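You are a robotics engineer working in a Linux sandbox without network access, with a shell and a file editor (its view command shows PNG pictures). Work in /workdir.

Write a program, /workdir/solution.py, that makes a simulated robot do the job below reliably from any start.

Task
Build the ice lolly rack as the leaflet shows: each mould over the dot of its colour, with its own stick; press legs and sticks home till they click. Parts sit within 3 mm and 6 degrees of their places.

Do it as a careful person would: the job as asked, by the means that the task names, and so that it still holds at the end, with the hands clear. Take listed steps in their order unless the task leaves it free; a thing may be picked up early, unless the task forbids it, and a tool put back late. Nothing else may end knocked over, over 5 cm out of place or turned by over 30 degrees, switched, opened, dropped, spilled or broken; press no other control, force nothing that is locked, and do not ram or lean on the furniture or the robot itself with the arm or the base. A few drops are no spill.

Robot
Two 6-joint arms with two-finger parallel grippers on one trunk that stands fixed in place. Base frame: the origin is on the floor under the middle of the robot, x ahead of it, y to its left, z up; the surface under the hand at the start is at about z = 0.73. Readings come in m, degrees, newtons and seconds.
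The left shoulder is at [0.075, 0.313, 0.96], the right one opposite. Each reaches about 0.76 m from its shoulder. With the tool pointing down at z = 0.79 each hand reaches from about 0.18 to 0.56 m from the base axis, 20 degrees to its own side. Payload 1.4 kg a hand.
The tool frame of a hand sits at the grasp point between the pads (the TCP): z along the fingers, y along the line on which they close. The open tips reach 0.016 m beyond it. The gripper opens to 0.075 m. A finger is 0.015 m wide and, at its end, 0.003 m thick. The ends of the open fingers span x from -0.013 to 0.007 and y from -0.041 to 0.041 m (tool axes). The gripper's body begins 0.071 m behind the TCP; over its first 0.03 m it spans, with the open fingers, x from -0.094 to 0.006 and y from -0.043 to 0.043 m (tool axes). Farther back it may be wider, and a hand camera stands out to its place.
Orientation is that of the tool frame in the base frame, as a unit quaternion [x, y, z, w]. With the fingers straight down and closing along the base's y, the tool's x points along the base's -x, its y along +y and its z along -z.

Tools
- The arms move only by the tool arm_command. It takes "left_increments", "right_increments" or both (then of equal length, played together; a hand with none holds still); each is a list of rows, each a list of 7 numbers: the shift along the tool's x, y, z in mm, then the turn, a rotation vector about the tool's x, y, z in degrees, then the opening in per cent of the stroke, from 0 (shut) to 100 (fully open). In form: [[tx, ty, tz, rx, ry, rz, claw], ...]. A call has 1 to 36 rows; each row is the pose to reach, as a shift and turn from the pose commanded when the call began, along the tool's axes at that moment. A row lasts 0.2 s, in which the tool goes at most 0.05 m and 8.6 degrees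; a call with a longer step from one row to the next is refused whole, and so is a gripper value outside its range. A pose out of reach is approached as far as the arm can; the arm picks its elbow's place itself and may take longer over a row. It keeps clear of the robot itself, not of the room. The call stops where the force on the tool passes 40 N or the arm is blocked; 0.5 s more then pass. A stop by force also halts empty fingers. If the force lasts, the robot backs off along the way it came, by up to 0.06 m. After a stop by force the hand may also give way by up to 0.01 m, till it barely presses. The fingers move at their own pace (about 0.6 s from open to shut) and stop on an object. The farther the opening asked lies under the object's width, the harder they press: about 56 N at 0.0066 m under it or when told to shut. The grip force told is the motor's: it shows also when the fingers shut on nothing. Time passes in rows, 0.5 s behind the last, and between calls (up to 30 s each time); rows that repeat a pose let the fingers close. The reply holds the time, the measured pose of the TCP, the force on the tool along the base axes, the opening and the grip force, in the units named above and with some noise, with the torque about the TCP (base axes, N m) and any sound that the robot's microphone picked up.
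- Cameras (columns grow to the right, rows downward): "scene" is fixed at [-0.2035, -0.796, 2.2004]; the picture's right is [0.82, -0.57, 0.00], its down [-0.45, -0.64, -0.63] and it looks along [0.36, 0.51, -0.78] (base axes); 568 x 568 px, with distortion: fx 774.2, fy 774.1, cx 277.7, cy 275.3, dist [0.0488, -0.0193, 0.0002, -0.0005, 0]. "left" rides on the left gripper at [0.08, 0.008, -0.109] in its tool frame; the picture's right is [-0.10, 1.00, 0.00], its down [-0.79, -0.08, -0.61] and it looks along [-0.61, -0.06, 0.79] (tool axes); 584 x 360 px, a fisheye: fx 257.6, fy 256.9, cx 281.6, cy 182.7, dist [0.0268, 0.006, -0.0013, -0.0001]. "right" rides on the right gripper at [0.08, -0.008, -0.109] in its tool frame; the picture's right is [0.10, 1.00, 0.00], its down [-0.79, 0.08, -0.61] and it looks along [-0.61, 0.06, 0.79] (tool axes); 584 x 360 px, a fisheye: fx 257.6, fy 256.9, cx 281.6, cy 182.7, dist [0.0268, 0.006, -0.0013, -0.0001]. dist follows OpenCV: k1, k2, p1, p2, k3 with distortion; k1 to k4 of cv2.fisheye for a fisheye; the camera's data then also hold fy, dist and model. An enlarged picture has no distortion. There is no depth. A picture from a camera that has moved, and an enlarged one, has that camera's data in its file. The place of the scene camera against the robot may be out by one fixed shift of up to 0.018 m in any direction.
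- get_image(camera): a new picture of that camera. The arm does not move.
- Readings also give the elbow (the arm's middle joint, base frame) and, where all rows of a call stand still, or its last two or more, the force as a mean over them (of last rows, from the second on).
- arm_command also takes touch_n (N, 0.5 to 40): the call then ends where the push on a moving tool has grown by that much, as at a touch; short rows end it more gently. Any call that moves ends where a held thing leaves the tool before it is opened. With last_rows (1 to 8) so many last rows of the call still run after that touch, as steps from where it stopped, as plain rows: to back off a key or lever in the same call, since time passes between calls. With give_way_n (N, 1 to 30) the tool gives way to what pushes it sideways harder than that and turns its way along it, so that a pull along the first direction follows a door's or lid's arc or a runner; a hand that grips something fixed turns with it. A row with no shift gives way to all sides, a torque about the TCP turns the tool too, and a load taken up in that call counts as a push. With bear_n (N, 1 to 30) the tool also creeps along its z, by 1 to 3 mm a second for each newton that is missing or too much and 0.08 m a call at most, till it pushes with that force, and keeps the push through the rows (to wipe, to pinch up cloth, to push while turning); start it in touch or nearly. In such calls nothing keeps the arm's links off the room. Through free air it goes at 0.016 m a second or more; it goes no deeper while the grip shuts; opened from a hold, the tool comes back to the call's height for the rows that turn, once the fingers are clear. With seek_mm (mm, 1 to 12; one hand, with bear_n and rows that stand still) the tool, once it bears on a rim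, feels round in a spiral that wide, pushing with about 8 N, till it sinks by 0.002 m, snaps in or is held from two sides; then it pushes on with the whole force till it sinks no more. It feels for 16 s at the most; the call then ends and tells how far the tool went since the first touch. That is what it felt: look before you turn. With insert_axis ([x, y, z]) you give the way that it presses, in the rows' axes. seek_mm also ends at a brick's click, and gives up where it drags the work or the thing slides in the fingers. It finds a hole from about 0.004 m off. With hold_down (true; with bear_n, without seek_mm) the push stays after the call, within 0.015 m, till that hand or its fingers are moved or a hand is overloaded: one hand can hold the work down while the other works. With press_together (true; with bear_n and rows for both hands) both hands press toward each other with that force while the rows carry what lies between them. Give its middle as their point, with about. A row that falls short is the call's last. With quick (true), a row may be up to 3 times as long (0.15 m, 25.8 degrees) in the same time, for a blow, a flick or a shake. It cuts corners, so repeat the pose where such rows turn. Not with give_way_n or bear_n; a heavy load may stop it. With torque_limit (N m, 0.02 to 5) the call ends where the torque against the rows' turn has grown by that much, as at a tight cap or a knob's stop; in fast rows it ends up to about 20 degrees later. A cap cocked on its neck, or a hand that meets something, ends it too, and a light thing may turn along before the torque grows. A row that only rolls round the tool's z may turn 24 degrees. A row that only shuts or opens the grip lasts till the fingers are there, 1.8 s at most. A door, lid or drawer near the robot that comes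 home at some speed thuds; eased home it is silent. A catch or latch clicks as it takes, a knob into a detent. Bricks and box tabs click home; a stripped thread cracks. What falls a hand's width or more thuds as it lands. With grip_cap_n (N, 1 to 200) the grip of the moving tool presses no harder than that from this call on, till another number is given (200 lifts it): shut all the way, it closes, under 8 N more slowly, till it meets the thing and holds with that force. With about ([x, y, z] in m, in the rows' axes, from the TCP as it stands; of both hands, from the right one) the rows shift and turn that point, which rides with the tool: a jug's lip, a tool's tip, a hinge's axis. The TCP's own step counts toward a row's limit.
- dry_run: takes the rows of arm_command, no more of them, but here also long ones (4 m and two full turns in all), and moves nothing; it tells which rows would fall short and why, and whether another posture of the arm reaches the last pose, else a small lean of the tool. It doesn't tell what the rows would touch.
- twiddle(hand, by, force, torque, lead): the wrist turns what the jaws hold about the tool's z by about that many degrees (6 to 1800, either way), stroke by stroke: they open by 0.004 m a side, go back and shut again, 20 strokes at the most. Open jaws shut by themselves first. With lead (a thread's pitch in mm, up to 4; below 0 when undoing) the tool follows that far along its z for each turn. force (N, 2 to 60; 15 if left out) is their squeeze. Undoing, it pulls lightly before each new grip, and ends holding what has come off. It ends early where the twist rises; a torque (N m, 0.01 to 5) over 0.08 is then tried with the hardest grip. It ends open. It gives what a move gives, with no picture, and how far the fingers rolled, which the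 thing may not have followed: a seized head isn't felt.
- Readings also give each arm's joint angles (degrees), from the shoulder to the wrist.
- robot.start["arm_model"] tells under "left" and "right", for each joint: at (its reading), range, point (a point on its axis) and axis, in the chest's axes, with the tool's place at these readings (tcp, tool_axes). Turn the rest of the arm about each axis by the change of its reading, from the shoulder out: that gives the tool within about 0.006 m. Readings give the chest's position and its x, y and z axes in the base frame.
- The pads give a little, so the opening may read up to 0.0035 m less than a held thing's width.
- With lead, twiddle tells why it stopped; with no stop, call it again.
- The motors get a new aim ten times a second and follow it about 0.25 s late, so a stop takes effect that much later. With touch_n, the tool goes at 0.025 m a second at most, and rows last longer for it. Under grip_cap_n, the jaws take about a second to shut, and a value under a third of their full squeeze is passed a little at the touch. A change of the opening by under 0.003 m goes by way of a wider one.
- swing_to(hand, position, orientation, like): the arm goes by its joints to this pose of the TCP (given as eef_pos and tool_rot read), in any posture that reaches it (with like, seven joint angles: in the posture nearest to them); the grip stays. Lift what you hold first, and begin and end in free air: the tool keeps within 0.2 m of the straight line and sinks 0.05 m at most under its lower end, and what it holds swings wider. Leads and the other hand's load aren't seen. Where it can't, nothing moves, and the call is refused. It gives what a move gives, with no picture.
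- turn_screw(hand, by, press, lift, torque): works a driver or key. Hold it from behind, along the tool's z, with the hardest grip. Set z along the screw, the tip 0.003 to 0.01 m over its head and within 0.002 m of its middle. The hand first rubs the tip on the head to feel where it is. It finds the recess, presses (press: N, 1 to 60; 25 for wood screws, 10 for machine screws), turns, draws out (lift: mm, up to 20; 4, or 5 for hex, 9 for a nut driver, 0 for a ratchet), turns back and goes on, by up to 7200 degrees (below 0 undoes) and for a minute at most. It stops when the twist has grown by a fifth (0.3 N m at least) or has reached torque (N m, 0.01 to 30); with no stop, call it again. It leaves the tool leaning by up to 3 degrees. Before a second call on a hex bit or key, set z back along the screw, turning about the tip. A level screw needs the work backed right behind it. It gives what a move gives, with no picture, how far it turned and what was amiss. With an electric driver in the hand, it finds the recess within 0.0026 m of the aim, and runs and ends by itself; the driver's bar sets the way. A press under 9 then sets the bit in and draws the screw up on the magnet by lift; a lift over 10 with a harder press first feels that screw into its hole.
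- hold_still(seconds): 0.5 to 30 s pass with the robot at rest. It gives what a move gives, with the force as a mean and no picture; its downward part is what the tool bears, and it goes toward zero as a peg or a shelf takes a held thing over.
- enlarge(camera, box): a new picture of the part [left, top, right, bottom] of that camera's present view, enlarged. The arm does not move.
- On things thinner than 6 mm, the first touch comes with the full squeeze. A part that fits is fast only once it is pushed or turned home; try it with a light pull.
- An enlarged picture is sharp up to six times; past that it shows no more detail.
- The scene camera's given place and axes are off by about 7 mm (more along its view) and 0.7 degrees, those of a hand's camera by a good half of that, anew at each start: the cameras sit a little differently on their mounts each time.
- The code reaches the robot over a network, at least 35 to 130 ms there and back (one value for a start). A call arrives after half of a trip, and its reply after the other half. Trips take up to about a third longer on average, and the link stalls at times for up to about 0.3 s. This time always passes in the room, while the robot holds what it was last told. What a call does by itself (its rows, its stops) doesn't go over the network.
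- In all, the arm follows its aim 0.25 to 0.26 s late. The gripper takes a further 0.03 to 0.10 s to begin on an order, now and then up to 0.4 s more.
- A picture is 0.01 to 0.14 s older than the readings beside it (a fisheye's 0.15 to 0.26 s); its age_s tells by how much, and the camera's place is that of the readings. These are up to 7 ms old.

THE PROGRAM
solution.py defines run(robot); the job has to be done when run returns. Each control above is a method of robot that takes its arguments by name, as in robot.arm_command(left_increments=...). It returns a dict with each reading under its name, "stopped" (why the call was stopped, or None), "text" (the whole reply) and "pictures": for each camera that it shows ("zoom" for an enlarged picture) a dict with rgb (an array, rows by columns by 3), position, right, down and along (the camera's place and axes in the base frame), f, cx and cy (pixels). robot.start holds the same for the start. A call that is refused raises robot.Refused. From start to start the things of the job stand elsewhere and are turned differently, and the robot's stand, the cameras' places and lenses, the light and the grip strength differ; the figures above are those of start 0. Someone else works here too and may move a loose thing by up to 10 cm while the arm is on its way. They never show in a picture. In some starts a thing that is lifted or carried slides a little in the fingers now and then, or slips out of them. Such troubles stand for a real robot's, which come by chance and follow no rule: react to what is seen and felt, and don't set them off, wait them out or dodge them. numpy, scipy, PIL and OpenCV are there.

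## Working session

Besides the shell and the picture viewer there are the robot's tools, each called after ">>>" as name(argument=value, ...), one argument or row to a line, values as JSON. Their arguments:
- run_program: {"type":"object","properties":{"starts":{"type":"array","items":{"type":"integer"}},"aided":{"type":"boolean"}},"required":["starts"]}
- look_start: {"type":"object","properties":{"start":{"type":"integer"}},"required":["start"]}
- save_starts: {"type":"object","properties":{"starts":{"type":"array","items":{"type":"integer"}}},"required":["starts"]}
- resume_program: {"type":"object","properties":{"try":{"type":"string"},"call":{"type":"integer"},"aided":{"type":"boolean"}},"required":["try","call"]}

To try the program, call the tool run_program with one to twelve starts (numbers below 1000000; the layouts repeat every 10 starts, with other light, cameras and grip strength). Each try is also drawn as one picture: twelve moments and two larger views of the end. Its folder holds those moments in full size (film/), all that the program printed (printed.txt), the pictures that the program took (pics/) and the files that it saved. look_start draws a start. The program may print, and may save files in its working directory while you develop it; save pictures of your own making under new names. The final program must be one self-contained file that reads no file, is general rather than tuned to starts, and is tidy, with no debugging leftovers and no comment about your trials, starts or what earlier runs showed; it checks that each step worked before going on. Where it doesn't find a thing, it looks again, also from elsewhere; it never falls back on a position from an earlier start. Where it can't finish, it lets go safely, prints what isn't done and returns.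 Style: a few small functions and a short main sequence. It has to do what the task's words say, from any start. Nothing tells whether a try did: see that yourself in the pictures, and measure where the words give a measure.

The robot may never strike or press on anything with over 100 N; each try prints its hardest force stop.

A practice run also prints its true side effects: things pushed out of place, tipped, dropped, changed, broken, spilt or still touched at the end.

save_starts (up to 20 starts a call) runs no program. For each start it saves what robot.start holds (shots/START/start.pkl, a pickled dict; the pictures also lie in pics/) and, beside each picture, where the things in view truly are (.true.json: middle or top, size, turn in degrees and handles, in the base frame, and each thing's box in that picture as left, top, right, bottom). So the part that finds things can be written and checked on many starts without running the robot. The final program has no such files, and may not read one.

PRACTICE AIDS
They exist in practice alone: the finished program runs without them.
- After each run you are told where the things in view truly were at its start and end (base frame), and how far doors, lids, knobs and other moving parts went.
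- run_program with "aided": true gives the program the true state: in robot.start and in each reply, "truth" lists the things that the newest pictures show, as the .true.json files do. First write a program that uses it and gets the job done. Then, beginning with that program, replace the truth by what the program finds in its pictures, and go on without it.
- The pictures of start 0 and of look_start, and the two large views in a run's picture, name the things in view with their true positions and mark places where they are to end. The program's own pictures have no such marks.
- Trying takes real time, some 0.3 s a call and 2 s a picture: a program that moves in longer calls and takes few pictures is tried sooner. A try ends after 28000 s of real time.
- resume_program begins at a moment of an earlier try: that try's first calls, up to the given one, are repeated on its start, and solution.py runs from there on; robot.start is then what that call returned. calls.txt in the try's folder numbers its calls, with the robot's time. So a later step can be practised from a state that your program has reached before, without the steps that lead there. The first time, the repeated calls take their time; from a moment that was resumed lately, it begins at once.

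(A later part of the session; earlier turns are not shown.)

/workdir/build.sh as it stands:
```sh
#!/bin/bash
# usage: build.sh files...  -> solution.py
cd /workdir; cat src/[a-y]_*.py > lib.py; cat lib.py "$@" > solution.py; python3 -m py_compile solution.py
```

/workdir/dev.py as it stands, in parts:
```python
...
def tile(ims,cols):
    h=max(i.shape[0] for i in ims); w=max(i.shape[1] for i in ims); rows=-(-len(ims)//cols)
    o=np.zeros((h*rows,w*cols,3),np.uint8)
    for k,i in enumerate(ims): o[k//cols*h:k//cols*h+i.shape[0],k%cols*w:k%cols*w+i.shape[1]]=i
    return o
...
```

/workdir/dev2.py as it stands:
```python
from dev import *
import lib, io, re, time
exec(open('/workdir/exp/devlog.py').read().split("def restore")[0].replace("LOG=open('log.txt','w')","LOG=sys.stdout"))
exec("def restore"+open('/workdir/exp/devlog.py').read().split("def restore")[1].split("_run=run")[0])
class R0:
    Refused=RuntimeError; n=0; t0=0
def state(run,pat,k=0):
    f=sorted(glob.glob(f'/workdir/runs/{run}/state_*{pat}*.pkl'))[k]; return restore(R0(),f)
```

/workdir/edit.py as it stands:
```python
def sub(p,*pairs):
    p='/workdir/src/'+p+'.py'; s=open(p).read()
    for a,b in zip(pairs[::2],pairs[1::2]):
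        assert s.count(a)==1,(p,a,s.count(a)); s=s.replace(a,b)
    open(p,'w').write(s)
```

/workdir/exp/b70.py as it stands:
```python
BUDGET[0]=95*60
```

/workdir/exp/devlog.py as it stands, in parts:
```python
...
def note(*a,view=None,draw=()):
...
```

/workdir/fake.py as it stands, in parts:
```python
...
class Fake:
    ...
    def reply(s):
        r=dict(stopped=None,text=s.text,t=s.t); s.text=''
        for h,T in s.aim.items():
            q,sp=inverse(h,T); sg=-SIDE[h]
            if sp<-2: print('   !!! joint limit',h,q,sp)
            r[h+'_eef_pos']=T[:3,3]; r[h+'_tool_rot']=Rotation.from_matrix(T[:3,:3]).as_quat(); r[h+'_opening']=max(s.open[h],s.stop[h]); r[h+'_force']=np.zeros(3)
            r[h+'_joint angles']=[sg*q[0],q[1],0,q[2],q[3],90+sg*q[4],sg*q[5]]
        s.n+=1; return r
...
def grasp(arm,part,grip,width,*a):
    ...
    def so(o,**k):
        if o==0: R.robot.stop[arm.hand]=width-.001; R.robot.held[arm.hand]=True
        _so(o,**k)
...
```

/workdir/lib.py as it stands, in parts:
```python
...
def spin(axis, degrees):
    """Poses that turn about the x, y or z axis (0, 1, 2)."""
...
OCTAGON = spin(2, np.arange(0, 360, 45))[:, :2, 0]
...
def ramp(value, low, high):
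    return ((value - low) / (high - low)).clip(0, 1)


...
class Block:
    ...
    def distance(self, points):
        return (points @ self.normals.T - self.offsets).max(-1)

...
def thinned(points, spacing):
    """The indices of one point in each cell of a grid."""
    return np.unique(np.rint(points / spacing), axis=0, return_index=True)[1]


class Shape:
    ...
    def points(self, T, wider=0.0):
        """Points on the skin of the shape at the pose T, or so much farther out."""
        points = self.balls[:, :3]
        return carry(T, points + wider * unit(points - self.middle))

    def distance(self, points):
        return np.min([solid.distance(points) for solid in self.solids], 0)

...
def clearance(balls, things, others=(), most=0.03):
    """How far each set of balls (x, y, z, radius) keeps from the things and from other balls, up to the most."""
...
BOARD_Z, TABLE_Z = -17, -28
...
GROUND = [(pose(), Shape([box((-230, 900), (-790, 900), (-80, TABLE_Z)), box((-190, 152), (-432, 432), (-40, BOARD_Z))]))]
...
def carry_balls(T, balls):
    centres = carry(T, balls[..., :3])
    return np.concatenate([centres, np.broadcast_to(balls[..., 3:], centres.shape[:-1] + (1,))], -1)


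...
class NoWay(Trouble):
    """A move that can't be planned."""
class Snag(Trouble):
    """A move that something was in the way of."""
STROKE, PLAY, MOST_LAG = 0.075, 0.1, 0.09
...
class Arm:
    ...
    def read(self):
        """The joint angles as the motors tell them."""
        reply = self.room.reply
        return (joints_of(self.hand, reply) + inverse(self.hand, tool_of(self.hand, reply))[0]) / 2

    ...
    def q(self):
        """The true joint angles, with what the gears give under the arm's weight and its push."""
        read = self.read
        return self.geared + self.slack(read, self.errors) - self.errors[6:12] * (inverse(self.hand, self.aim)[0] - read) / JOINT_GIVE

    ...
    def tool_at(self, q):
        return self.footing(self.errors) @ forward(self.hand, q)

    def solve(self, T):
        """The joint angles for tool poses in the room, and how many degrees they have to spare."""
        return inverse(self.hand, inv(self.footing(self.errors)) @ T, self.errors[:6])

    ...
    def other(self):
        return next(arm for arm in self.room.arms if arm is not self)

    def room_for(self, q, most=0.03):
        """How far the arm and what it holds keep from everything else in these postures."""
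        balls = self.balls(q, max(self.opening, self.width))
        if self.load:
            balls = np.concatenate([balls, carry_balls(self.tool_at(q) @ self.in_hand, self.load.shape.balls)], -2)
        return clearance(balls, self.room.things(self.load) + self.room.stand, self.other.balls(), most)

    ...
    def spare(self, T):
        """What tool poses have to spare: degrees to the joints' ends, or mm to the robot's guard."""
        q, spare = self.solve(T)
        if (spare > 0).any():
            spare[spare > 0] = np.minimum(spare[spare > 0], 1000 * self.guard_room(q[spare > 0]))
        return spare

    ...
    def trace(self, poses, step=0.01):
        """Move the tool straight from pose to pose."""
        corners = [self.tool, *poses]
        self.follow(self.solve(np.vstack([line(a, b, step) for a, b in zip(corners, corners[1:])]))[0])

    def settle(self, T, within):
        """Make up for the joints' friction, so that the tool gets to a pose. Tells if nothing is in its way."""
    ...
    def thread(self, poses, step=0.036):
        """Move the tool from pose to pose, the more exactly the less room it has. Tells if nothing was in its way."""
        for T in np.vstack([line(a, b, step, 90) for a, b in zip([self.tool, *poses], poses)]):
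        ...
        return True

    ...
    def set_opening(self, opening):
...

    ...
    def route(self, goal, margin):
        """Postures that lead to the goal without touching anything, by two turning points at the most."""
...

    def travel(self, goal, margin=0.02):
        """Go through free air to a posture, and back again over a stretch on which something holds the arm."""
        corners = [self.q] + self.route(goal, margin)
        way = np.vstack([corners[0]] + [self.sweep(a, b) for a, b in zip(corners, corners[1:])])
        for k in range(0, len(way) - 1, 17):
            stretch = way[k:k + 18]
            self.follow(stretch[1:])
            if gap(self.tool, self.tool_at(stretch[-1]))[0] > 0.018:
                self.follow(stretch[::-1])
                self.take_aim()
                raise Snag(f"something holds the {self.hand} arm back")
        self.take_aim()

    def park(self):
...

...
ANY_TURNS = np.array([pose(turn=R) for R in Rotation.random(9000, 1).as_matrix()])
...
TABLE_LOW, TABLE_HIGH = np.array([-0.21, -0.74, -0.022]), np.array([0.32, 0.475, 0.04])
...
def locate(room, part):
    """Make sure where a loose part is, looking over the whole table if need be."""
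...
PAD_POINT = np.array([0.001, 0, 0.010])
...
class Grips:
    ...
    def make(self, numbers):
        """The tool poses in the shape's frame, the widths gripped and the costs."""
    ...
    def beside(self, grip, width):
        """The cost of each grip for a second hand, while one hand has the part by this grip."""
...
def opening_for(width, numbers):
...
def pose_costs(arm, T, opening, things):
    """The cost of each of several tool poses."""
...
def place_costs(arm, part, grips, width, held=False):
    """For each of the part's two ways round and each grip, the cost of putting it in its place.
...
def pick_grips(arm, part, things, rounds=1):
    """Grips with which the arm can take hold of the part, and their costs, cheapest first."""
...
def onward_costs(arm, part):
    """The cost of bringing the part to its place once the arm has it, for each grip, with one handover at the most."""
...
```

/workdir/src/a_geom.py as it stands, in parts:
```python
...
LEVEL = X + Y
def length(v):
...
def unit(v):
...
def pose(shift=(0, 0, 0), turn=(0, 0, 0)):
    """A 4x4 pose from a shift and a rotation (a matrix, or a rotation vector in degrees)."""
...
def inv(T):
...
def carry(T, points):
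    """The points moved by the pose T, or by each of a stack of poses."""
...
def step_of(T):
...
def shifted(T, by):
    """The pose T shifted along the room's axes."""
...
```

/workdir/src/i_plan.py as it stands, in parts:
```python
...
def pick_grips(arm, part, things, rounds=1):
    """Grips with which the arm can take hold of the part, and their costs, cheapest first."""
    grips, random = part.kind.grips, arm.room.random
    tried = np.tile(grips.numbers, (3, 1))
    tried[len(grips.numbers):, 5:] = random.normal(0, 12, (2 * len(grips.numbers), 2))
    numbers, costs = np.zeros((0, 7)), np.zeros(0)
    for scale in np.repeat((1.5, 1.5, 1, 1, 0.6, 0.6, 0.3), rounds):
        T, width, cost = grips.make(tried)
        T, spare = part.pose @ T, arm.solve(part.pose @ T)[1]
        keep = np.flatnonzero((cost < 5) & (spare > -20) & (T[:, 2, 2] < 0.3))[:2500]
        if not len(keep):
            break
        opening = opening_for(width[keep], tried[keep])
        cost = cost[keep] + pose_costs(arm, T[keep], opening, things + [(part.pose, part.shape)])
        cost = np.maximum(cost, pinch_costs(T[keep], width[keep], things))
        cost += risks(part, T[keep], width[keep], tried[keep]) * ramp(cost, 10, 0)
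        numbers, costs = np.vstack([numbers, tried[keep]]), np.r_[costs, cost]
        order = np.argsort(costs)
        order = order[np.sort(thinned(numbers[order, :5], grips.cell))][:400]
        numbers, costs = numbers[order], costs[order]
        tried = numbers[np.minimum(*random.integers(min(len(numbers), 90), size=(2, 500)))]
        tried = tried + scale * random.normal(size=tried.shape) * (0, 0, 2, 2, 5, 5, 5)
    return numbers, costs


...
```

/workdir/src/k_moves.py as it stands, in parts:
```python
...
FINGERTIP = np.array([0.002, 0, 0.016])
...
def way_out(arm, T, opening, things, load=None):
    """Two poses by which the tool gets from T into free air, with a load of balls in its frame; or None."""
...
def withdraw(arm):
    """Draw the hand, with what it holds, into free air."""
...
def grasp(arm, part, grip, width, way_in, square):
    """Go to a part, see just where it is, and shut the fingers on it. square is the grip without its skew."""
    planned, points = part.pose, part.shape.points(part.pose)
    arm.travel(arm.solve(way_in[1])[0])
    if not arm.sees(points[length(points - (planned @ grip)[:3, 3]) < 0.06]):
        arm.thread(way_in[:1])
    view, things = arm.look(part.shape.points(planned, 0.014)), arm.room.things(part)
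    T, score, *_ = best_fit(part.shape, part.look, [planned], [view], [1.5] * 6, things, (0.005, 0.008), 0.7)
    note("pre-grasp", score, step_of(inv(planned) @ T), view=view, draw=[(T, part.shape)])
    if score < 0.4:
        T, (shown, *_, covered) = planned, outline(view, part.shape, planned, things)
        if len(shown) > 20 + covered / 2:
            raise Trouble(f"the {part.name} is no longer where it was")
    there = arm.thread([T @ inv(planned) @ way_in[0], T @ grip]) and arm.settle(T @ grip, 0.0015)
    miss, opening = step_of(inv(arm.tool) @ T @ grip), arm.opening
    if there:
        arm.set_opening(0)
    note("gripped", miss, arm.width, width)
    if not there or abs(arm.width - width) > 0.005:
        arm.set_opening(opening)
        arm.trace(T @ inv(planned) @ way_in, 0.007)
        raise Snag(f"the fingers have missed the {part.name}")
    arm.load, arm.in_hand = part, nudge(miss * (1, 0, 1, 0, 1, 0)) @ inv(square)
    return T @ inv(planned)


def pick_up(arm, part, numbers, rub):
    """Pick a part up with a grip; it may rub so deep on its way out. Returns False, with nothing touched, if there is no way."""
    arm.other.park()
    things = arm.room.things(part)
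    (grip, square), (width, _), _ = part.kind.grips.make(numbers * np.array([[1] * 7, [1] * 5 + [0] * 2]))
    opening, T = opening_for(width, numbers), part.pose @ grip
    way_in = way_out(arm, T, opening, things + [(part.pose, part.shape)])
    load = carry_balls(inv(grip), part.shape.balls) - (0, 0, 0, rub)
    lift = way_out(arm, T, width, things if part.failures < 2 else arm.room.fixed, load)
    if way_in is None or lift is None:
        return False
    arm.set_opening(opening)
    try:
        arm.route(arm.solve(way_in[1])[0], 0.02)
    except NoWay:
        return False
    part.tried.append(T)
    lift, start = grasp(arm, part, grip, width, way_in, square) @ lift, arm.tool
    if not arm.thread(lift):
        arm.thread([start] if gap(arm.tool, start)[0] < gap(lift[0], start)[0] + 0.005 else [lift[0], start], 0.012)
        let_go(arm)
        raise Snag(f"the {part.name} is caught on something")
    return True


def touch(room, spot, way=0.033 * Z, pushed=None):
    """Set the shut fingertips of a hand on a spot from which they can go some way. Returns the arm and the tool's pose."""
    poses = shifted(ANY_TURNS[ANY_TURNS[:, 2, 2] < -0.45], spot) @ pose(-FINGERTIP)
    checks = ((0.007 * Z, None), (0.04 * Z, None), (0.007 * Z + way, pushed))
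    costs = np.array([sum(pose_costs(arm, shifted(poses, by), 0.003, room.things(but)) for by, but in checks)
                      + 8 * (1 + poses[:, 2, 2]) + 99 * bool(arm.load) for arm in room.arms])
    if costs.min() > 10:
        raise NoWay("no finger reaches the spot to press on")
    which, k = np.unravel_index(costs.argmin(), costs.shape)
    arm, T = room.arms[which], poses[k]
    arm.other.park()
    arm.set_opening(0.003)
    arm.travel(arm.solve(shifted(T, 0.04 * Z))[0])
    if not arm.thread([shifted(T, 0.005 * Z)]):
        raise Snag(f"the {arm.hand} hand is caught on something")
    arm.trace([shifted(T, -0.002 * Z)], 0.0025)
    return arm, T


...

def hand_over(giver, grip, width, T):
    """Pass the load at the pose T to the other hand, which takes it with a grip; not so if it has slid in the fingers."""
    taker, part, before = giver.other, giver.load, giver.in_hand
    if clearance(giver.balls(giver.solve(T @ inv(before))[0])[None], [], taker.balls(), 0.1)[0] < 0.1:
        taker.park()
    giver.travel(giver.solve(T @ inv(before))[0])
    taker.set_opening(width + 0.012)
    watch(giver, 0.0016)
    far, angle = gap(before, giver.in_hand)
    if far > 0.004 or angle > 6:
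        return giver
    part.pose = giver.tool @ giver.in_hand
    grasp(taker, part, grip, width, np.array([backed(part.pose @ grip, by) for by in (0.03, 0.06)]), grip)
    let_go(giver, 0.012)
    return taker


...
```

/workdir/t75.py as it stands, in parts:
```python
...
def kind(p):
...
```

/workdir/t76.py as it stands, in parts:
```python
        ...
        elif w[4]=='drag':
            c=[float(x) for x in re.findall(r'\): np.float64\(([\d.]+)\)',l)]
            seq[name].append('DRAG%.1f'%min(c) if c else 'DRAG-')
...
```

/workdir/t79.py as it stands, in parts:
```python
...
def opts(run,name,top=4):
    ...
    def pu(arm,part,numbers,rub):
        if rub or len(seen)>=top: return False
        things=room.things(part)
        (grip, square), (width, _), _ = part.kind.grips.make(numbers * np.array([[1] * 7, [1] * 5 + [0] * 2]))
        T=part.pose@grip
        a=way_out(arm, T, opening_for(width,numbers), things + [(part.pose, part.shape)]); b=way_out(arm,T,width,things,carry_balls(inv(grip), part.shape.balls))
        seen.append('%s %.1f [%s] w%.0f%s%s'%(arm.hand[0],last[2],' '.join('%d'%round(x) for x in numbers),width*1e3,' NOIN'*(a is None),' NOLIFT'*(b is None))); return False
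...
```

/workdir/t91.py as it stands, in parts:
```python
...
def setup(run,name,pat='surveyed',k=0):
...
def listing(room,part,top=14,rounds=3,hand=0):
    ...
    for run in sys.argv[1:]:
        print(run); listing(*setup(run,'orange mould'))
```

View /workdir/v/a.jpg

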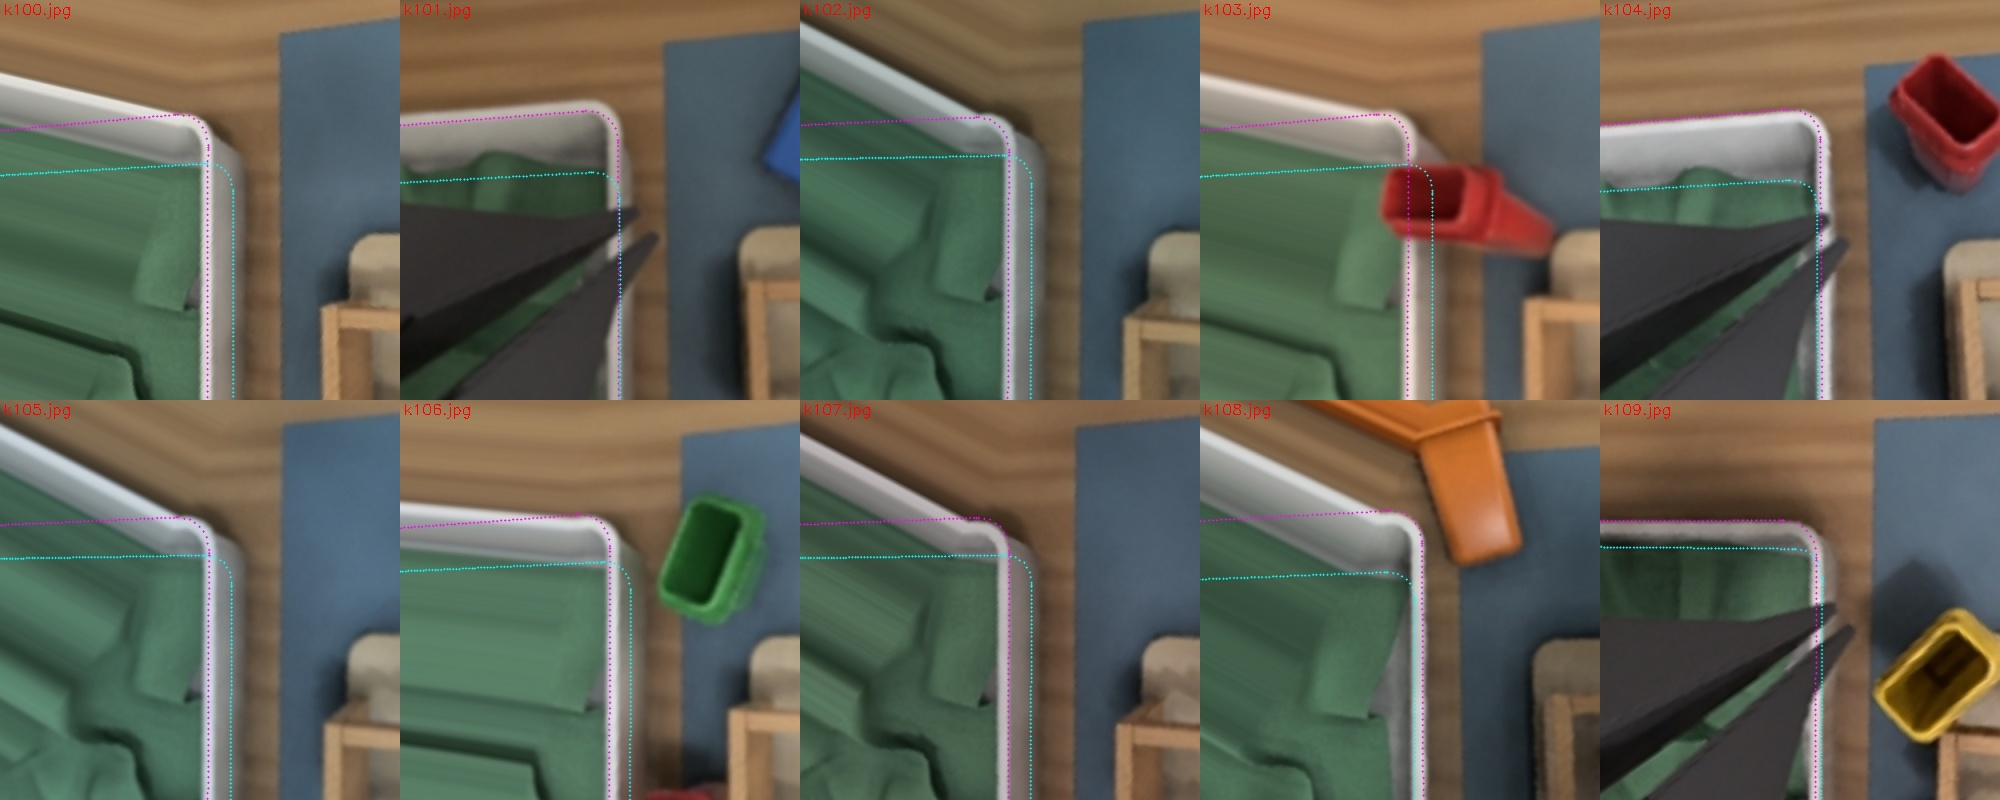

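```bash
cd /workdir; grep -n "touch(" src/*.py; cat > /tmp/e2.py <<'EOF'
from edit import sub
s=open('/workdir/src/k_moves.py').read()
a=s.index('def touch('); b=s.index('def hand_over(')
new='''def touch(room, spot):
    """Set the shut fingertips of a hand on a spot from above. Returns the arm and the tool's pose."""
    poses = shifted(ANY_TURNS[ANY_TURNS[:, 2, 2] < -0.45], spot) @ pose(-FINGERTIP)
    costs = np.array([sum(pose_costs(arm, shifted(poses, by * Z), 0.003, room.things()) for by in (0.007, 0.04, 0.04))
                      + 8 * (1 + poses[:, 2, 2]) + 99 * bool(arm.load) for arm in room.arms])
    if costs.min() > 10:
        raise NoWay("no finger reaches the spot to press on")
    which, k = np.unravel_index(costs.argmin(), costs.shape)
    arm, T = room.arms[which], poses[k]
    arm.other.park()
    arm.set_opening(0.003)
    arm.travel(arm.solve(shifted(T, 0.04 * Z))[0])
    if not arm.thread([shifted(T, 0.005 * Z)]):
        raise Snag(f"the {arm.hand} hand is caught on something")
    arm.trace([shifted(T, -0.002 * Z)], 0.0025)
    return arm, T


def better_spots(room, part, bar):
    """The free ways along which a part can slide to where a grip costs less than the bar, not near the table's edge."""
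    moved, things, costs = copy.copy(part), room.things(part), {}
    for way in np.c_[np.vstack([0.035 * OCTAGON, 0.07 * OCTAGON]), np.zeros(16)]:
        space = clearance(carry_balls(shifted(part.pose, np.linspace(0, way, 15)), part.shape.balls)[..., None, :], things)
        inward = (way > -0.001) | (part.pose[:3, 3] + way > TABLE_LOW + 0.1 * LEVEL)
        if (space > np.minimum(space[0], 0) - 0.004).all() and inward.all():
            moved.pose = shifted(part.pose, way)
            lifted = carry_balls(shifted(moved.pose, np.linspace(0, 0.07 * Z, 8)), part.shape.balls)
            grip = min(pick_grips(arm, moved, things)[1].min(initial=99) for arm in room.arms)
            costs[tuple(way)] = grip + 20 * length(way) + 3 * ramp(clearance(lifted, things[len(GROUND):]).min(), 0.02, 0)
    note("spots", [(np.array(way) * 1e3, round(float(cost), 1)) for way, cost in costs.items()])
    return np.array([way for way in sorted(costs, key=costs.get) if costs[way] < bar])


def strokes(arm, part, way):
    """Pairs of tool poses between which the shut fingers push a part some way, the best first."""
    random, things, along = arm.room.random, arm.room.things(part), unit(way)
    behind = carry(part.pose, part.shape.middle) - np.arange(0, 0.2, 0.001)[:, None] * along
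    edge = behind[np.argmax(part.shape.distance(carry(inv(part.pose), behind)) > 0)]
    turns = np.tile(ANY_TURNS[(ANY_TURNS[:, 2, 2] < -0.45) & (ANY_TURNS[:, :3, 2] @ along > -0.6)], (12, 1, 1))
    play, aside, higher = random.uniform((0.004, -0.01, -0.01), (0.018, 0.01, 0.002), (len(turns), 3)).T[..., None]
    starts = shifted(turns, edge - play * along + aside * np.cross(Z, along) + higher * Z) @ pose(-FINGERTIP)
    ways = shifted(starts[:, None], np.linspace(0, way + play * along, 3, axis=1))
    cost = 150 * higher[:, 0] + 100 * np.abs(aside[:, 0]) + 3 * ramp(turns[:, :3, 2] @ along, 0, -0.6) + 1.5
    for poses, near in zip(np.moveaxis(ways, 1, 0), (arm.room.things(), things, things)):
        cost[cost < 10] += pose_costs(arm, poses[cost < 10], 0.003, near)
    note("strokes", arm.hand, way * 1e3, (cost < 10).sum(), cost.min())
    return ways[np.argsort(cost)[:min((cost < 10).sum(), 12)], ::2]


def shove(room, part, bar):
    """Push a lying part from its side to where a grip costs less than the bar. Tells if there was a way to."""
    lying = part.shape.points(part.pose)[:, 2].max() < BOARD_Z / 1000 + 0.055
    for way, arm in product(better_spots(room, part, bar) if lying else [], room.arms):
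        for start, end in strokes(arm, part, way):
            arm.other.park()
            way_in = way_out(arm, start, 0.003, room.things())
            if way_in is not None and arm.gets_to(way_in[1], 0.003):
                note("shove", arm.hand, way * 1e3, step_of(start), start[:3, 2])
                arm.travel(arm.solve(way_in[1])[0])
                if not arm.thread([way_in[0], start]):
                    raise Snag(f"the {arm.hand} hand is caught on something")
                arm.thread([end], 0.015)
                part.pose = shifted(part.pose, way)
                withdraw(arm)
                return True
    return False


def grip_options(room, part):
    """The grips for picking a part up, as (cost of the whole journey, cost of the grip, arm, grip); the best first."""
    options, grips = [], part.kind.grips
    for arm in room.arms:
        numbers, costs = pick_grips(arm, part, room.things(part), 4 if part.failures else 1)
        able = np.flatnonzero(costs < (10 if part.failures else 2.5))
        if len(able):
            T, width, _ = grips.make(numbers[able] * (1, 1, 1, 1, 1, 0, 0))
            onward = place_costs(arm, part, T, width).min(0)
            if (costs[able] + onward).min() > costs[0] + 2.5:
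                after = onward_costs(arm.other, part)
                for k in np.sort(thinned(numbers[able, :5], 1.5 * grips.cell))[:40]:
                    onward[k] = min(onward[k], (grips.beside(T[k], width[k]) + after).min())
            options += [(cost + more, cost, arm, grip) for cost, more, grip in zip(costs[able], onward, numbers[able]) if cost + more < 20]
    return sorted(options, key=lambda option: option[0])[:20]


def fetch(room, part):
    """Pick the part up. A hard one is left for later at first, and then pushed to a better spot if there is one."""
    options = grip_options(room, part)
    least = min((option[1] for option in options), default=10) + 2 * part.snags
    if part.failures % 2 and least > 5 and shove(room, part, min(least - 1.5, 6)):
        part.snags = 0
        locate(room, part)
        options = grip_options(room, part)
    for rub, (*_, arm, numbers) in product((0, 0.005)[:part.failures + 1], options):
        note("try", arm.hand, _, numbers, rub)
        if pick_up(arm, part, numbers, rub):
            return arm
    part.snags += bool(part.failures and options)
    raise NoWay(f"neither hand can get at the {part.name}")


'''
open('/workdir/src/k_moves.py','w').write(s[:a]+new+s[b:])
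sub('k_moves',
'''    if way_in is None or lift is None:
        return False
    arm.set_opening(opening)
    try:
        arm.route(arm.solve(way_in[1])[0], 0.02)
    except NoWay:
        return False
''','''    if way_in is None or lift is None or not arm.gets_to(way_in[1], opening):
        return False
''',
'''    there = arm.thread([T @ inv(planned) @ way_in[0], T @ grip]) and arm.settle(T @ grip, 0.0015)
    miss, opening = step_of(inv(arm.tool) @ T @ grip), arm.opening
    if there:
        arm.set_opening(0)
    note("gripped", miss, arm.width, width)
    if not there or abs(arm.width - width) > 0.005:
''','''    well = arm.thread([T @ inv(planned) @ way_in[0], T @ grip]) and arm.settle(T @ grip, 0.0015)
    miss, opening = step_of(inv(arm.tool) @ T @ grip), arm.opening
    for narrower in (max(width - 0.008, 0), 0):  # in two stages, so that a part that slips is not flung aside
        if well and arm.opening > narrower:
            arm.set_opening(narrower)
            well = abs(arm.width - width) < 0.005
    note("gripped", miss, arm.width, width)
    if not well:
''')
sub('f_arm','''    def travel(self, goal, margin=0.02):''','''    def gets_to(self, T, opening):
        """Set the fingers to an opening, and tell if there is a free way to a tool pose then."""
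        self.set_opening(opening)
        with contextlib.suppress(NoWay):
            return bool(self.route(self.solve(T)[0], 0.02))
        return False

    def travel(self, goal, margin=0.02):''')
EOF
PYTHONPATH=. python3 /tmp/e2.py; ./build.sh exp/devlog.py exp/b70.py; grep -n "def shifted" -A8 src/a_geom.py; cat > t95.py <<'EOF'
from t91 import *
import fake
run,pat=sys.argv[1:3]
room,part=setup(run,'orange mould',pat); room.robot.start=room.reply
room.robot=fake.Fake(room.robot.start,room); room.robot.held={}; room.reply=room.robot.reply(); fake.R=room
part.failures=1; part.snags=0; lib.locate=lambda *a:None
arm=fetch(room,part)
EOF
export OMP_NUM_THREADS=1; (time python3 t95.py 029_start103 surveyed) > /tmp/a.txt 2>&1 & (time python3 t95.py 029_start108 'done_purple*mould') > /tmp/b.txt 2>&1; wait; sed 's/np.float64//g; s/array//g' /tmp/a.txt /tmp/b.txt
```

```text
src/k_moves.py:147:def touch(room, spot, way=0.033 * Z, pushed=None):
src/k_moves.py:188:            arm, T = touch(room, spot, stroke, part)
src/l_place.py:206:    arm, T = touch(room, spot)
65:def shifted(T, by):
66-    """The pose T shifted along the room's axes."""
67-    move = np.zeros(np.shape(by)[:-1] + (4, 4))
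68-    move[..., :3, 3] = by
69-    return T + move
70-
71-
72-def gap(A, B):
73-    """Distance and angle between two poses."""
#1 t0 c37 spots [(([35.,  0.,  0.]), 16.4), (([24.75, 24.75,  0.  ]), 16.2), (([ 0., 35.,  0.]), 6.1), (([-24.75,  24.75,   0.  ]), 1.6), (([-35.,   0.,   0.]), 1.3), (([-24.75, -24.75,   0.  ]), 1.6), (([ -0., -35.,   0.]), 16.0), (([ 24.75, -24.75,   0.  ]), 16.3), (([70.,  0.,  0.]), 18.7), (([49.5, 49.5,  0. ]), 8.9), (([ 0., 70.,  0.]), 6.3), (([-49.5,  49.5,   0. ]), 2.6), (([-70.,   0.,   0.]), 4.8), (([-49.5, -49.5,   0. ]), 2.0), (([ -0., -70.,   0.]), 19.0), (([ 49.5, -49.5,   0. ]), 19.4)]
#1 t0 c37 strokes left [-35.   0.   0.] 0 14.86
#1 t0 c37 strokes right [-35.   0.   0.] 0 74.94
#1 t0 c38 strokes left [-24.75  24.75   0.  ] 0 14.99
#1 t0 c38 strokes right [-24.75  24.75   0.  ] 0 65.12
#1 t0 c39 strokes left [-24.75 -24.75   0.  ] 2 5.556
#3 t5 c39 shove left [-24.75 -24.75   0.  ] [ 70.75 405.79   8.74  99.76 103.85  16.25] [ 0.55 -0.25 -0.8 ]
#13 t23 c42 try left [(1.6005304382303787), (1.057910577875736)] [  1.     1.     1.    15.   236.87   0.     0.  ] 0
Traceback (most recent call last):
  File "/workdir/t95.py", line 7, in <module>
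    arm=fetch(room,part)
  File "/workdir/lib.py", line 1766, in fetch
    if pick_up(arm, part, numbers, rub):
       ~~~~~~~^^^^^^^^^^^^^^^^^^^^^^^^^
  File "/workdir/lib.py", line 1663, in pick_up
    lift, start = grasp(arm, part, grip, width, way_in, square) @ lift, arm.tool
                  ~~~~~^^^^^^^^^^^^^^^^^^^^^^^^^^^^^^^^^^^^^^^^
  File "/workdir/fake.py", line 55, in grasp
    try: return _grasp(arm,part,grip,width,*a)
                ~~~~~~^^^^^^^^^^^^^^^^^^^^^^^^
  File "/workdir/lib.py", line 1646, in grasp
    raise Snag(f"the fingers have missed the {part.name}")
lib.Snag: the fingers have missed the orange mould

real	0m43.082s
user	0m41.077s
sys	0m1.620s
#1 t0 c33 spots [(([35.,  0.,  0.]), 15.8), (([24.75, 24.75,  0.  ]), 21.8), (([ 0., 35.,  0.]), 26.5), (([-35.,   0.,   0.]), 20.9), (([-24.75, -24.75,   0.  ]), 4.0), (([ -0., -35.,   0.]), 2.8), (([ 24.75, -24.75,   0.  ]), 4.2), (([70.,  0.,  0.]), 23.9), (([49.5, 49.5,  0. ]), 26.4), (([ 0., 70.,  0.]), 34.9), (([-70.,   0.,   0.]), 24.9), (([ -0., -70.,   0.]), 3.4), (([ 49.5, -49.5,   0. ]), 20.7)]
#1 t0 c33 strokes left [ -0. -35.   0.] 0 19.58
#1 t0 c33 strokes right [ -0. -35.   0.] 0 119.2
#1 t0 c34 strokes left [ -0. -70.   0.] 0 19.31
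#1 t0 c34 strokes right [ -0. -70.   0.] 0 118.5
#1 t0 c34 strokes left [-24.75 -24.75   0.  ] 0 32.74
#1 t0 c34 strokes right [-24.75 -24.75   0.  ] 0 146.5
#1 t0 c34 strokes left [ 24.75 -24.75   0.  ] 0 14.96
#1 t0 c34 strokes right [ 24.75 -24.75   0.  ] 0 107.9
#1 t0 c34 try left [(10.734288983203061), (7.705953336728851)] [  1.     1.    12.04   0.75 325.94  -2.15  21.79] 0
Traceback (most recent call last):
  File "/workdir/t95.py", line 7, in <module>
    arm=fetch(room,part)
  File "/workdir/lib.py", line 1766, in fetch
    if pick_up(arm, part, numbers, rub):
       ~~~~~~~^^^^^^^^^^^^^^^^^^^^^^^^^
  File "/workdir/lib.py", line 1663, in pick_up
    lift, start = grasp(arm, part, grip, width, way_in, square) @ lift, arm.tool
                  ~~~~~^^^^^^^^^^^^^^^^^^^^^^^^^^^^^^^^^^^^^^^^
  File "/workdir/fake.py", line 55, in grasp
    try: return _grasp(arm,part,grip,width,*a)
                ~~~~~~^^^^^^^^^^^^^^^^^^^^^^^^
  File "/workdir/lib.py", line 1646, in grasp
    raise Snag(f"the fingers have missed the {part.name}")
lib.Snag: the fingers have missed the orange mould

real	0m35.737s
user	0m34.050s
sys	0m1.262s
```

```bash
cd /workdir; cat > /tmp/e3.py <<'EOF'
from edit import sub
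sub('i_plan',
'''    A grip is seven numbers: the axis of closing (0 for y, 1 for x), which way round the hand is, the place of
    the pads on that face (two, in mm), the angle from which the fingers come, and two angles of skew.
''','''    A grip is nine numbers: the axis of closing (0 for y, 1 for x), which way round the hand is, the place of
    the pads on that face (two, in mm) and the angle from which the fingers come. The last four serve in tight
    spots: two angles of skew, and how much nearer than usual each open finger comes to the part (mm).
''',
'''random.uniform(0, 360, len(u)), 0 * u, 0 * u]''','''random.uniform(0, 360, len(u)), np.zeros((len(u), 4))]''',
'''        axis, flip, u, z, angle, roll, yaw = numbers.T
''','''        axis, flip, u, z, angle, roll, yaw, first, second = numbers.T
''',
'''        cost += 0.5 * beyond.clip(0)
        T = spin(2, 90 * axis) @ square @ spin(0, roll) @ spin(2, yaw) @ pose(-PAD_POINT)
        return T, (width - 0.5) / 1000, cost
''','''        cost += 0.5 * beyond.clip(0) + (first / 10) ** 2 + (second / 10) ** 2
        aside = shifted(pose(-PAD_POINT), (second - first)[:, None] / 2000 * Y)
        return spin(2, 90 * axis) @ square @ spin(0, roll) @ spin(2, yaw) @ aside, (width - 0.5) / 1000, cost
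''',
'''    return np.minimum(width + 0.011 + 0.0005 * np.hypot(numbers[..., 5], numbers[..., 6]), STROKE)
''','''    wider = 11 + 0.5 * length(numbers[..., 5:7]) - numbers[..., 7:].sum(-1)
    return np.minimum(width + wider.clip(4) / 1000, STROKE)
''',
'''HALF_TURNS = spin(2, [0, 180])
''','''HALF_TURNS = spin(2, [0, 180])
SQUARE = np.repeat((1, 0), (5, 4))
''',
'''    roll, yaw = numbers[:, 5:].T
    risk = (width * np.radians(np.hypot(roll, yaw)) / 0.007).clip(0, 1.6) ** 2 + 4 * ramp(np.hypot(roll, 0.7 * yaw), 15, 23)
''','''    swing = np.degrees(T[:, :3, 1] - (T @ spin(2, -numbers[:, 6]) @ spin(0, -numbers[:, 5]))[:, :3, 1])
    risk = (width * length(swing) / 0.4).clip(0, 1.6) ** 2 + 4 * ramp(length(swing * (0.7, 0.7, 1)), 13, 21)
''',
'''    tried[len(grips.numbers):, 5:] = random.normal(0, 12, (2 * len(grips.numbers), 2))
''','''    tried[len(grips.numbers):, 5:] = random.normal(0, (12, 12, 2, 2), (2 * len(grips.numbers), 4))
''',
'''(0, 0, 2, 2, 5, 5, 5)''','''(0, 0, 2, 2, 5, 5, 5, 2, 2)''')
sub('k_moves','numbers * np.array([[1] * 7, [1] * 5 + [0] * 2])','np.array([numbers, numbers * SQUARE])','numbers[able] * (1, 1, 1, 1, 1, 0, 0)','numbers[able] * SQUARE')
EOF
PYTHONPATH=. python3 /tmp/e3.py; ./build.sh exp/devlog.py exp/b70.py; sed -i 's/if o==0: R.robot/if o<width-.001 or o==0: R.robot/' fake.py; sed -i 's/numbers \* np.array(\[\[1\] \* 7, \[1\] \* 5 + \[0\] \* 2\])/np.array([numbers, numbers * SQUARE])/; s/last\[2\]/last[2][1]/' t79.py; cat > t96.py <<'EOF'
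from t91 import *
for a in sys.argv[1:]:
    run,pat=a.split(':'); print(run); room,part=setup(run,'orange mould',pat); listing(room,part,7,4)
EOF
export OMP_NUM_THREADS=1; python3 t96.py 029_start103:surveyed 026_start93:surveyed 025_start83:surveyed > /tmp/a.txt 2>&1 & python3 t96.py '029_start108:done_purple*mould' '025_start88:done_purple*mould' '024_start78:done_purple*mould' > /tmp/b.txt 2>&1; wait; cat /tmp/a.txt /tmp/b.txt
```

```text
029_start103
Traceback (most recent call last):
  File "/workdir/t96.py", line 3, in <module>
    run,pat=a.split(':'); print(run); room,part=setup(run,'orange mould',pat); listing(room,part,7,4)
                                                                               ~~~~~~~^^^^^^^^^^^^^^^
  File "/workdir/t91.py", line 10, in listing
    numbers,costs=pick_grips(arm,part,things,rounds)
                  ~~~~~~~~~~^^^^^^^^^^^^^^^^^^^^^^^^
  File "/workdir/lib.py", line 1439, in pick_grips
    numbers, costs = np.vstack([numbers, tried[keep]]), np.r_[costs, cost]
                     ~~~~~~~~~^^^^^^^^^^^^^^^^^^^^^^^^
ValueError: all the input array dimensions except for the concatenation axis must match exactly, but along dimension 1, the array at index 0 has size 7 and the array at index 1 has size 9
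029_start108
Traceback (most recent call last):
  File "/workdir/t96.py", line 3, in <module>
    run,pat=a.split(':'); print(run); room,part=setup(run,'orange mould',pat); listing(room,part,7,4)
                                                                               ~~~~~~~^^^^^^^^^^^^^^^
  File "/workdir/t91.py", line 10, in listing
    numbers,costs=pick_grips(arm,part,things,rounds)
                  ~~~~~~~~~~^^^^^^^^^^^^^^^^^^^^^^^^
  File "/workdir/lib.py", line 1439, in pick_grips
    numbers, costs = np.vstack([numbers, tried[keep]]), np.r_[costs, cost]
                     ~~~~~~~~~^^^^^^^^^^^^^^^^^^^^^^^^
ValueError: all the input array dimensions except for the concatenation axis must match exactly, but along dimension 1, the array at index 0 has size 7 and the array at index 1 has size 9
```

```bash
cd /workdir; sed -i 's/np.zeros((0, 7)), np.zeros(0)/tried[:0], np.zeros(0)/' src/i_plan.py; ./build.sh exp/devlog.py exp/b70.py; export OMP_NUM_THREADS=1; python3 t96.py 029_start103:surveyed 026_start93:surveyed 025_start83:surveyed > /tmp/a.txt 2>&1 & python3 t96.py '029_start108:done_purple*mould' '025_start88:done_purple*mould' '024_start78:done_purple*mould' > /tmp/b.txt 2>&1; wait; cat /tmp/a.txt /tmp/b.txt
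```

```text
029_start103
 time 3.9208812713623047
  4.5 [1 0 9 13 210 15 -1 -1 7] w38 make 1.7 risk 2.1 spare 38 clear 2.0 tilt -6 z [ 0.31  0.75 -0.59] tips [17. 22.]
  4.8 [1 0 10 10 211 16 -2 -1 7] w38 make 1.8 risk 2.8 spare 39 clear 2.3 tilt -7 z [ 0.32  0.74 -0.59] tips [17. 24.]
  5.0 [1 0 7 12 216 14 -2 -1 7] w38 make 1.5 risk 1.9 spare 43 clear 1.1 tilt -7 z [ 0.28  0.7  -0.66] tips [14. 19.]
  5.4 [1 1 9 15 240 -13 4 8 0] w38 make 2.3 risk 1.8 spare 14 clear 1.3 tilt 6 z [ 0.21  0.38 -0.9 ] tips [22. 17.]
  5.4 [1 0 11 12 226 13 -5 -1 9] w38 make 2.2 risk 2.2 spare 44 clear 1.4 tilt -9 z [ 0.24  0.59 -0.77] tips [16. 24.]
  5.4 [1 1 9 14 238 -14 2 8 -1] w38 make 2.3 risk 1.8 spare 16 clear 1.3 tilt 7 z [ 0.22  0.41 -0.88] tips [22. 16.]
  6.0 [1 1 7 13 249 -15 7 8 -1] w38 make 1.8 risk 3.5 spare 9 clear 1.5 tilt 9 z [ 0.22  0.23 -0.95] tips [20. 13.]
026_start93
 time 3.4136273860931396
  3.2 [1 0 7 14 231 11 -3 -1 6] w38 make 1.3 risk 1.2 spare 43 clear 2.4 tilt -12 z [ 0.26  0.53 -0.81] tips [11. 21.]
  3.3 [1 0 8 11 212 13 0 -2 5] w38 make 1.2 risk 1.5 spare 37 clear 2.7 tilt -8 z [ 0.31  0.75 -0.58] tips [14. 22.]
  3.4 [1 0 10 11 211 13 0 -2 5] w38 make 1.4 risk 1.5 spare 37 clear 2.6 tilt -8 z [ 0.31  0.76 -0.57] tips [16. 23.]
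  3.4 [1 1 6 12 244 -12 1 5 -2] w38 make 1.1 risk 1.4 spare 17 clear 2.2 tilt 12 z [ 0.26  0.33 -0.91] tips [20.  9.]
  3.4 [1 0 6 15 233 11 -6 0 6] w38 make 1.3 risk 1.4 spare 41 clear 2.4 tilt -13 z [ 0.25  0.5  -0.83] tips [ 9. 20.]
  3.5 [1 1 10 12 246 -12 1 6 -2] w38 make 1.4 risk 1.3 spare 18 clear 2.4 tilt 12 z [ 0.25  0.29 -0.93] tips [24. 13.]
  3.5 [1 1 5 13 251 -12 1 6 -1] w38 make 1.2 risk 1.4 spare 17 clear 2.2 tilt 13 z [ 0.25  0.21 -0.95] tips [19.  8.]
025_start83
 time 3.527587890625
  4.1 [1 0 4 13 214 15 -1 1 6] w38 make 1.3 risk 2.0 spare 41 clear 1.8 tilt -10 z [ 0.32  0.72 -0.62] tips [11. 19.]
  4.1 [1 0 7 13 231 13 -3 -1 7] w38 make 1.4 risk 1.7 spare 44 clear 1.8 tilt -12 z [ 0.28  0.52 -0.81] tips [12. 22.]
  4.1 [1 1 5 15 231 -14 2 6 0] w38 make 1.5 risk 1.9 spare 17 clear 2.2 tilt 10 z [ 0.3   0.51 -0.81] tips [21. 12.]
  4.2 [1 0 7 13 232 13 -3 -1 7] w38 make 1.4 risk 1.5 spare 45 clear 1.6 tilt -12 z [ 0.27  0.5  -0.82] tips [12. 22.]
  4.2 [1 0 9 11 213 15 1 0 6] w38 make 1.5 risk 2.0 spare 40 clear 2.1 tilt -8 z [ 0.33  0.73 -0.6 ] tips [17. 24.]
  4.2 [1 1 3 12 233 -15 3 6 -2] w38 make 1.3 risk 2.2 spare 16 clear 2.1 tilt 11 z [ 0.3   0.48 -0.83] tips [19. 10.]
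  4.3 [1 1 9 12 230 -14 1 7 -5] w38 make 1.7 risk 1.9 spare 18 clear 2.1 tilt 11 z [ 0.3   0.53 -0.79] tips [25. 15.]
029_start108
 time 4.053350448608398
  5.6 [1 1 8 -53 315 -16 -3 7 -1] w34 make 2.3 risk 2.0 spare 18 clear 1.8 tilt 9 z [ 0.64  0.45 -0.62] tips [ 3. -4.]
  6.3 [1 1 9 -51 315 -17 0 9 -2] w34 make 2.8 risk 2.4 spare 13 clear 2.0 tilt 11 z [ 0.63  0.46 -0.63] tips [ 5. -4.]
  6.6 [1 1 4 -56 313 -17 -8 8 4] w34 make 2.2 risk 2.9 spare 15 clear 1.3 tilt 6 z [ 0.61  0.46 -0.65] tips [-2. -6.]
  8.9 [1 1 11 0 325 -2 20 -3 5] w48 make 4.6 risk 5.5 spare 6 clear 1.8 tilt 19 z [ 0.82  0.25 -0.52] tips [19. -2.]
  13.0 [1 1 3 -59 312 -17 -10 7 6] w34 make 2.0 risk 3.1 spare 15 clear 0.8 tilt 5 z [ 0.59  0.46 -0.66] tips [-4. -7.]
  13.3 [1 1 9 -39 317 -10 2 8 -4] w36 make 2.2 risk 0.8 spare 17 clear 0.6 tilt 8 z [ 0.7   0.35 -0.62] tips [ 5. -2.]
  13.4 [1 1 8 -38 315 -11 -2 8 -4] w36 make 1.6 risk 1.0 spare 8 clear 0.2 tilt 6 z [ 0.68  0.36 -0.64] tips [ 3. -2.]
025_start88
 time 3.7741942405700684
  4.1 [1 1 7 -45 317 -12 3 7 -2] w36 make 1.5 risk 1.4 spare 20 clear 2.5 tilt 11 z [ 0.68  0.4  -0.61] tips [ 6. -4.]
  5.0 [1 1 7 -39 315 -12 2 6 -2] w36 make 1.1 risk 1.3 spare 7 clear 1.5 tilt 10 z [ 0.66  0.39 -0.64] tips [ 6. -3.]
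  6.1 [1 1 9 -39 315 -12 3 8 -8] w36 make 2.8 risk 1.3 spare 7 clear 1.9 tilt 10 z [ 0.67  0.39 -0.63] tips [ 8. -2.]
  6.8 [1 1 11 -45 316 -14 -5 8 -5] w34 make 4.0 risk 1.6 spare 17 clear 1.8 tilt 5 z [ 0.66  0.41 -0.63] tips [8. 3.]
  7.2 [1 1 2 -57 310 -17 -11 7 -2] w34 make 1.6 risk 3.2 spare 5 clear 1.0 tilt 4 z [ 0.58  0.45 -0.68] tips [-3. -6.]
  7.6 [1 1 13 0 323 -1 16 -5 3] w48 make 3.8 risk 3.4 spare 5 clear 2.2 tilt 14 z [ 0.81  0.23 -0.54] tips [22.  4.]
  8.4 [1 1 8 2 325 -3 21 -4 5] w48 make 3.4 risk 6.0 spare 5 clear 2.4 tilt 20 z [ 0.82  0.26 -0.51] tips [20. -3.]
024_start78
 time 3.821502923965454
  4.6 [1 1 7 -44 316 -11 1 8 -3] w36 make 1.6 risk 1.1 spare 19 clear 1.6 tilt 8 z [ 0.69  0.37 -0.63] tips [ 4. -3.]
  5.8 [1 1 9 -44 316 -14 4 7 -1] w36 make 3.4 risk 1.8 spare 19 clear 2.8 tilt 11 z [ 0.68  0.41 -0.61] tips [ 7. -2.]
  8.5 [1 1 11 3 324 -1 19 -4 -2] w48 make 4.1 risk 5.0 spare 7 clear 1.8 tilt 17 z [ 0.83  0.21 -0.51] tips [20. -1.]
  10.4 [1 1 9 3 325 -5 20 -4 -1] w48 make 4.2 risk 6.0 spare 2 clear 1.9 tilt 19 z [ 0.81  0.29 -0.5 ] tips [20. -5.]
  12.7 [1 1 4 -57 314 -16 -6 5 -5] w34 make 1.5 risk 2.1 spare 22 clear 0.3 tilt 6 z [ 0.64  0.44 -0.64] tips [-1. -7.]
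  13.1 [1 1 1 -55 312 -16 -11 8 -1] w34 make 1.6 risk 2.8 spare 14 clear 0.3 tilt 3 z [ 0.61  0.43 -0.66] tips [-5. -8.]
  13.4 [1 1 3 -59 312 -17 -7 4 -3] w34 make 1.3 risk 2.9 spare 15 clear -0.3 tilt 6 z [ 0.6   0.45 -0.66] tips [-2. -7.]
```

```bash
cd /workdir; export OMP_NUM_THREADS=1; (python3 t95.py 029_start103 surveyed; python3 t95.py 025_start83 surveyed;  python3 t95.py 026_start93 surveyed) > /tmp/a.txt 2>&1 & (python3 t95.py 029_start108 'done_purple*mould'; python3 t95.py 025_start88 'done_purple*mould';python3 t95.py 024_start78 'done_purple*mould') > /tmp/b.txt 2>&1; wait; sed 's/np.float64//g; s/array//g' /tmp/a.txt /tmp/b.txt | cut -c1-200
```

```text
#1 t0 c5 try left [(5.376888896915498), (4.4749751304360155)] [  1.     0.     8.95  12.88 210.44  15.08  -1.42  -1.17   7.09] 0
#1 t0 c4 try left [(4.616108292356908), (4.136511668140327)] [  1.     1.     4.65  14.73 231.04 -14.29   2.42   6.19  -0.11] 0
#1 t0 c5 try left [(4.202766296879467), (3.2971759929810163)] [  1.     0.     7.88  10.91 211.52  12.84   0.01  -1.59   5.12] 0
#1 t0 c33 spots [(([35.,  0.,  0.]), 17.4), (([24.75, 24.75,  0.  ]), 23.7), (([ 0., 35.,  0.]), 25.8), (([-35.,   0.,   0.]), 17.5), (([-24.75, -24.75,   0.  ]), 3.2), (([ -0., -35.,   0.]), 3.4), ((
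#1 t0 c34 strokes left [-24.75 -24.75   0.  ] 0 31.05
#1 t0 c34 strokes right [-24.75 -24.75   0.  ] 0 146.3
#1 t0 c34 strokes left [ -0. -35.   0.] 0 19.67
#1 t0 c34 strokes right [ -0. -35.   0.] 0 117.9
#1 t0 c34 strokes left [ 24.75 -24.75   0.  ] 0 15.04
#1 t0 c34 strokes right [ 24.75 -24.75   0.  ] 0 107.9
#1 t0 c34 strokes left [ -0. -70.   0.] 0 19.9
#1 t0 c34 strokes right [ -0. -70.   0.] 0 118.1
#1 t0 c34 try left [(8.64978473989921), (5.621449093425)] [  1.     1.     7.82 -53.15 315.08 -16.36  -2.96   6.77  -0.83] 0
#3 t5 c35 try left [(11.879842078533343), (8.851506432059134)] [  1.     1.    10.83   0.28 324.53  -2.43  19.96  -2.67   4.71] 0
#1 t0 c9 try left [(7.151524659497817), (4.119718637764683)] [  1.     1.     6.68 -44.63 316.97 -12.48   3.32   7.34  -1.75] 0
#2 t4 c10 try left [(10.663411497940867), (7.631605476207733)] [  1.     1.    13.13  -0.25 323.3   -1.36  15.74  -5.12   2.84] 0
#1 t0 c8 try left [(7.656425788968595), (4.620378048127985)] [  1.     1.     7.09 -44.36 315.6  -11.44   1.25   7.85  -2.77] 0
#3 t6 c9 try left [(11.505850810301059), (8.46576732539479)] [  1.     1.    10.75   3.29 324.44  -0.67  19.33  -4.21  -2.05] 0
```

```bash
cd /workdir; cat > t97.py <<'EOF'
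from t91 import *
import fake
room,part=setup('025_start88','orange mould','done_purple*mould'); room.robot.start=room.reply
room.robot=fake.Fake(room.robot.start,room); room.robot.held={}; room.reply=room.robot.reply(); fake.R=room
arm=room.arms[0]; numbers=np.array([1,1,6.68,-44.63,316.97,-12.48,3.32,7.34,-1.75])
things=room.things(part); (grip,sq),(w,_),_=part.kind.grips.make(np.array([numbers,numbers*SQUARE])); op=opening_for(w,numbers); T=part.pose@grip
arm.other.park(); arm.set_opening(op); print('start',arm.q,arm.room_for(arm.q[None]))
for k in range(4):
    W=way_out(arm,T,op,things+[(part.pose,part.shape)]); print('way',(W[:,:3,3]-T[:3,3])*1e3,arm.solve(W),arm.room_for(arm.solve(W)[0])*1e3,arm.spare(W))
    t=time.time()
    try: print(arm.route(arm.solve(W[1])[0],.02))
    except NoWay as e: print(e)
    way=np.linspace(arm.solve(W[1])[0],arm.q,21); print(time.time()-t,(arm.room_for(way)*1e3).round(0),arm.spare(arm.tool_at(way)).round(0))
for nm,d in (('up',Z),('back',-T[:3,2]),('backup',unit(Z-T[:3,2])),('up-y',unit(Z-.3*Y))):
    Ts=shifted(T,np.array([0,.005,.012,.03,.06,.09,.12,.15])[:,None]*d); q,sp=arm.solve(Ts); print(nm,sp.round(0),(arm.room_for(q)*1e3).round(1))
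EOF
OMP_NUM_THREADS=1 python3 t97.py
```

```text
start [-65.74  53.73  82.21 -20.45 -64.93 -23.31] [0.03]Traceback (most recent call last):
  File "/workdir/t97.py", line 9, in <module>
    W=way_out(arm,T,op,things+[(part.pose,part.shape)]); print('way',(W[:,:3,3]-T[:3,3])*1e3,arm.solve(W),arm.room_for(arm.solve(W)[0])*1e3,arm.spare(W))
                                                                      ~^^^^^^^^
TypeError: 'NoneType' object is not subscriptable
```

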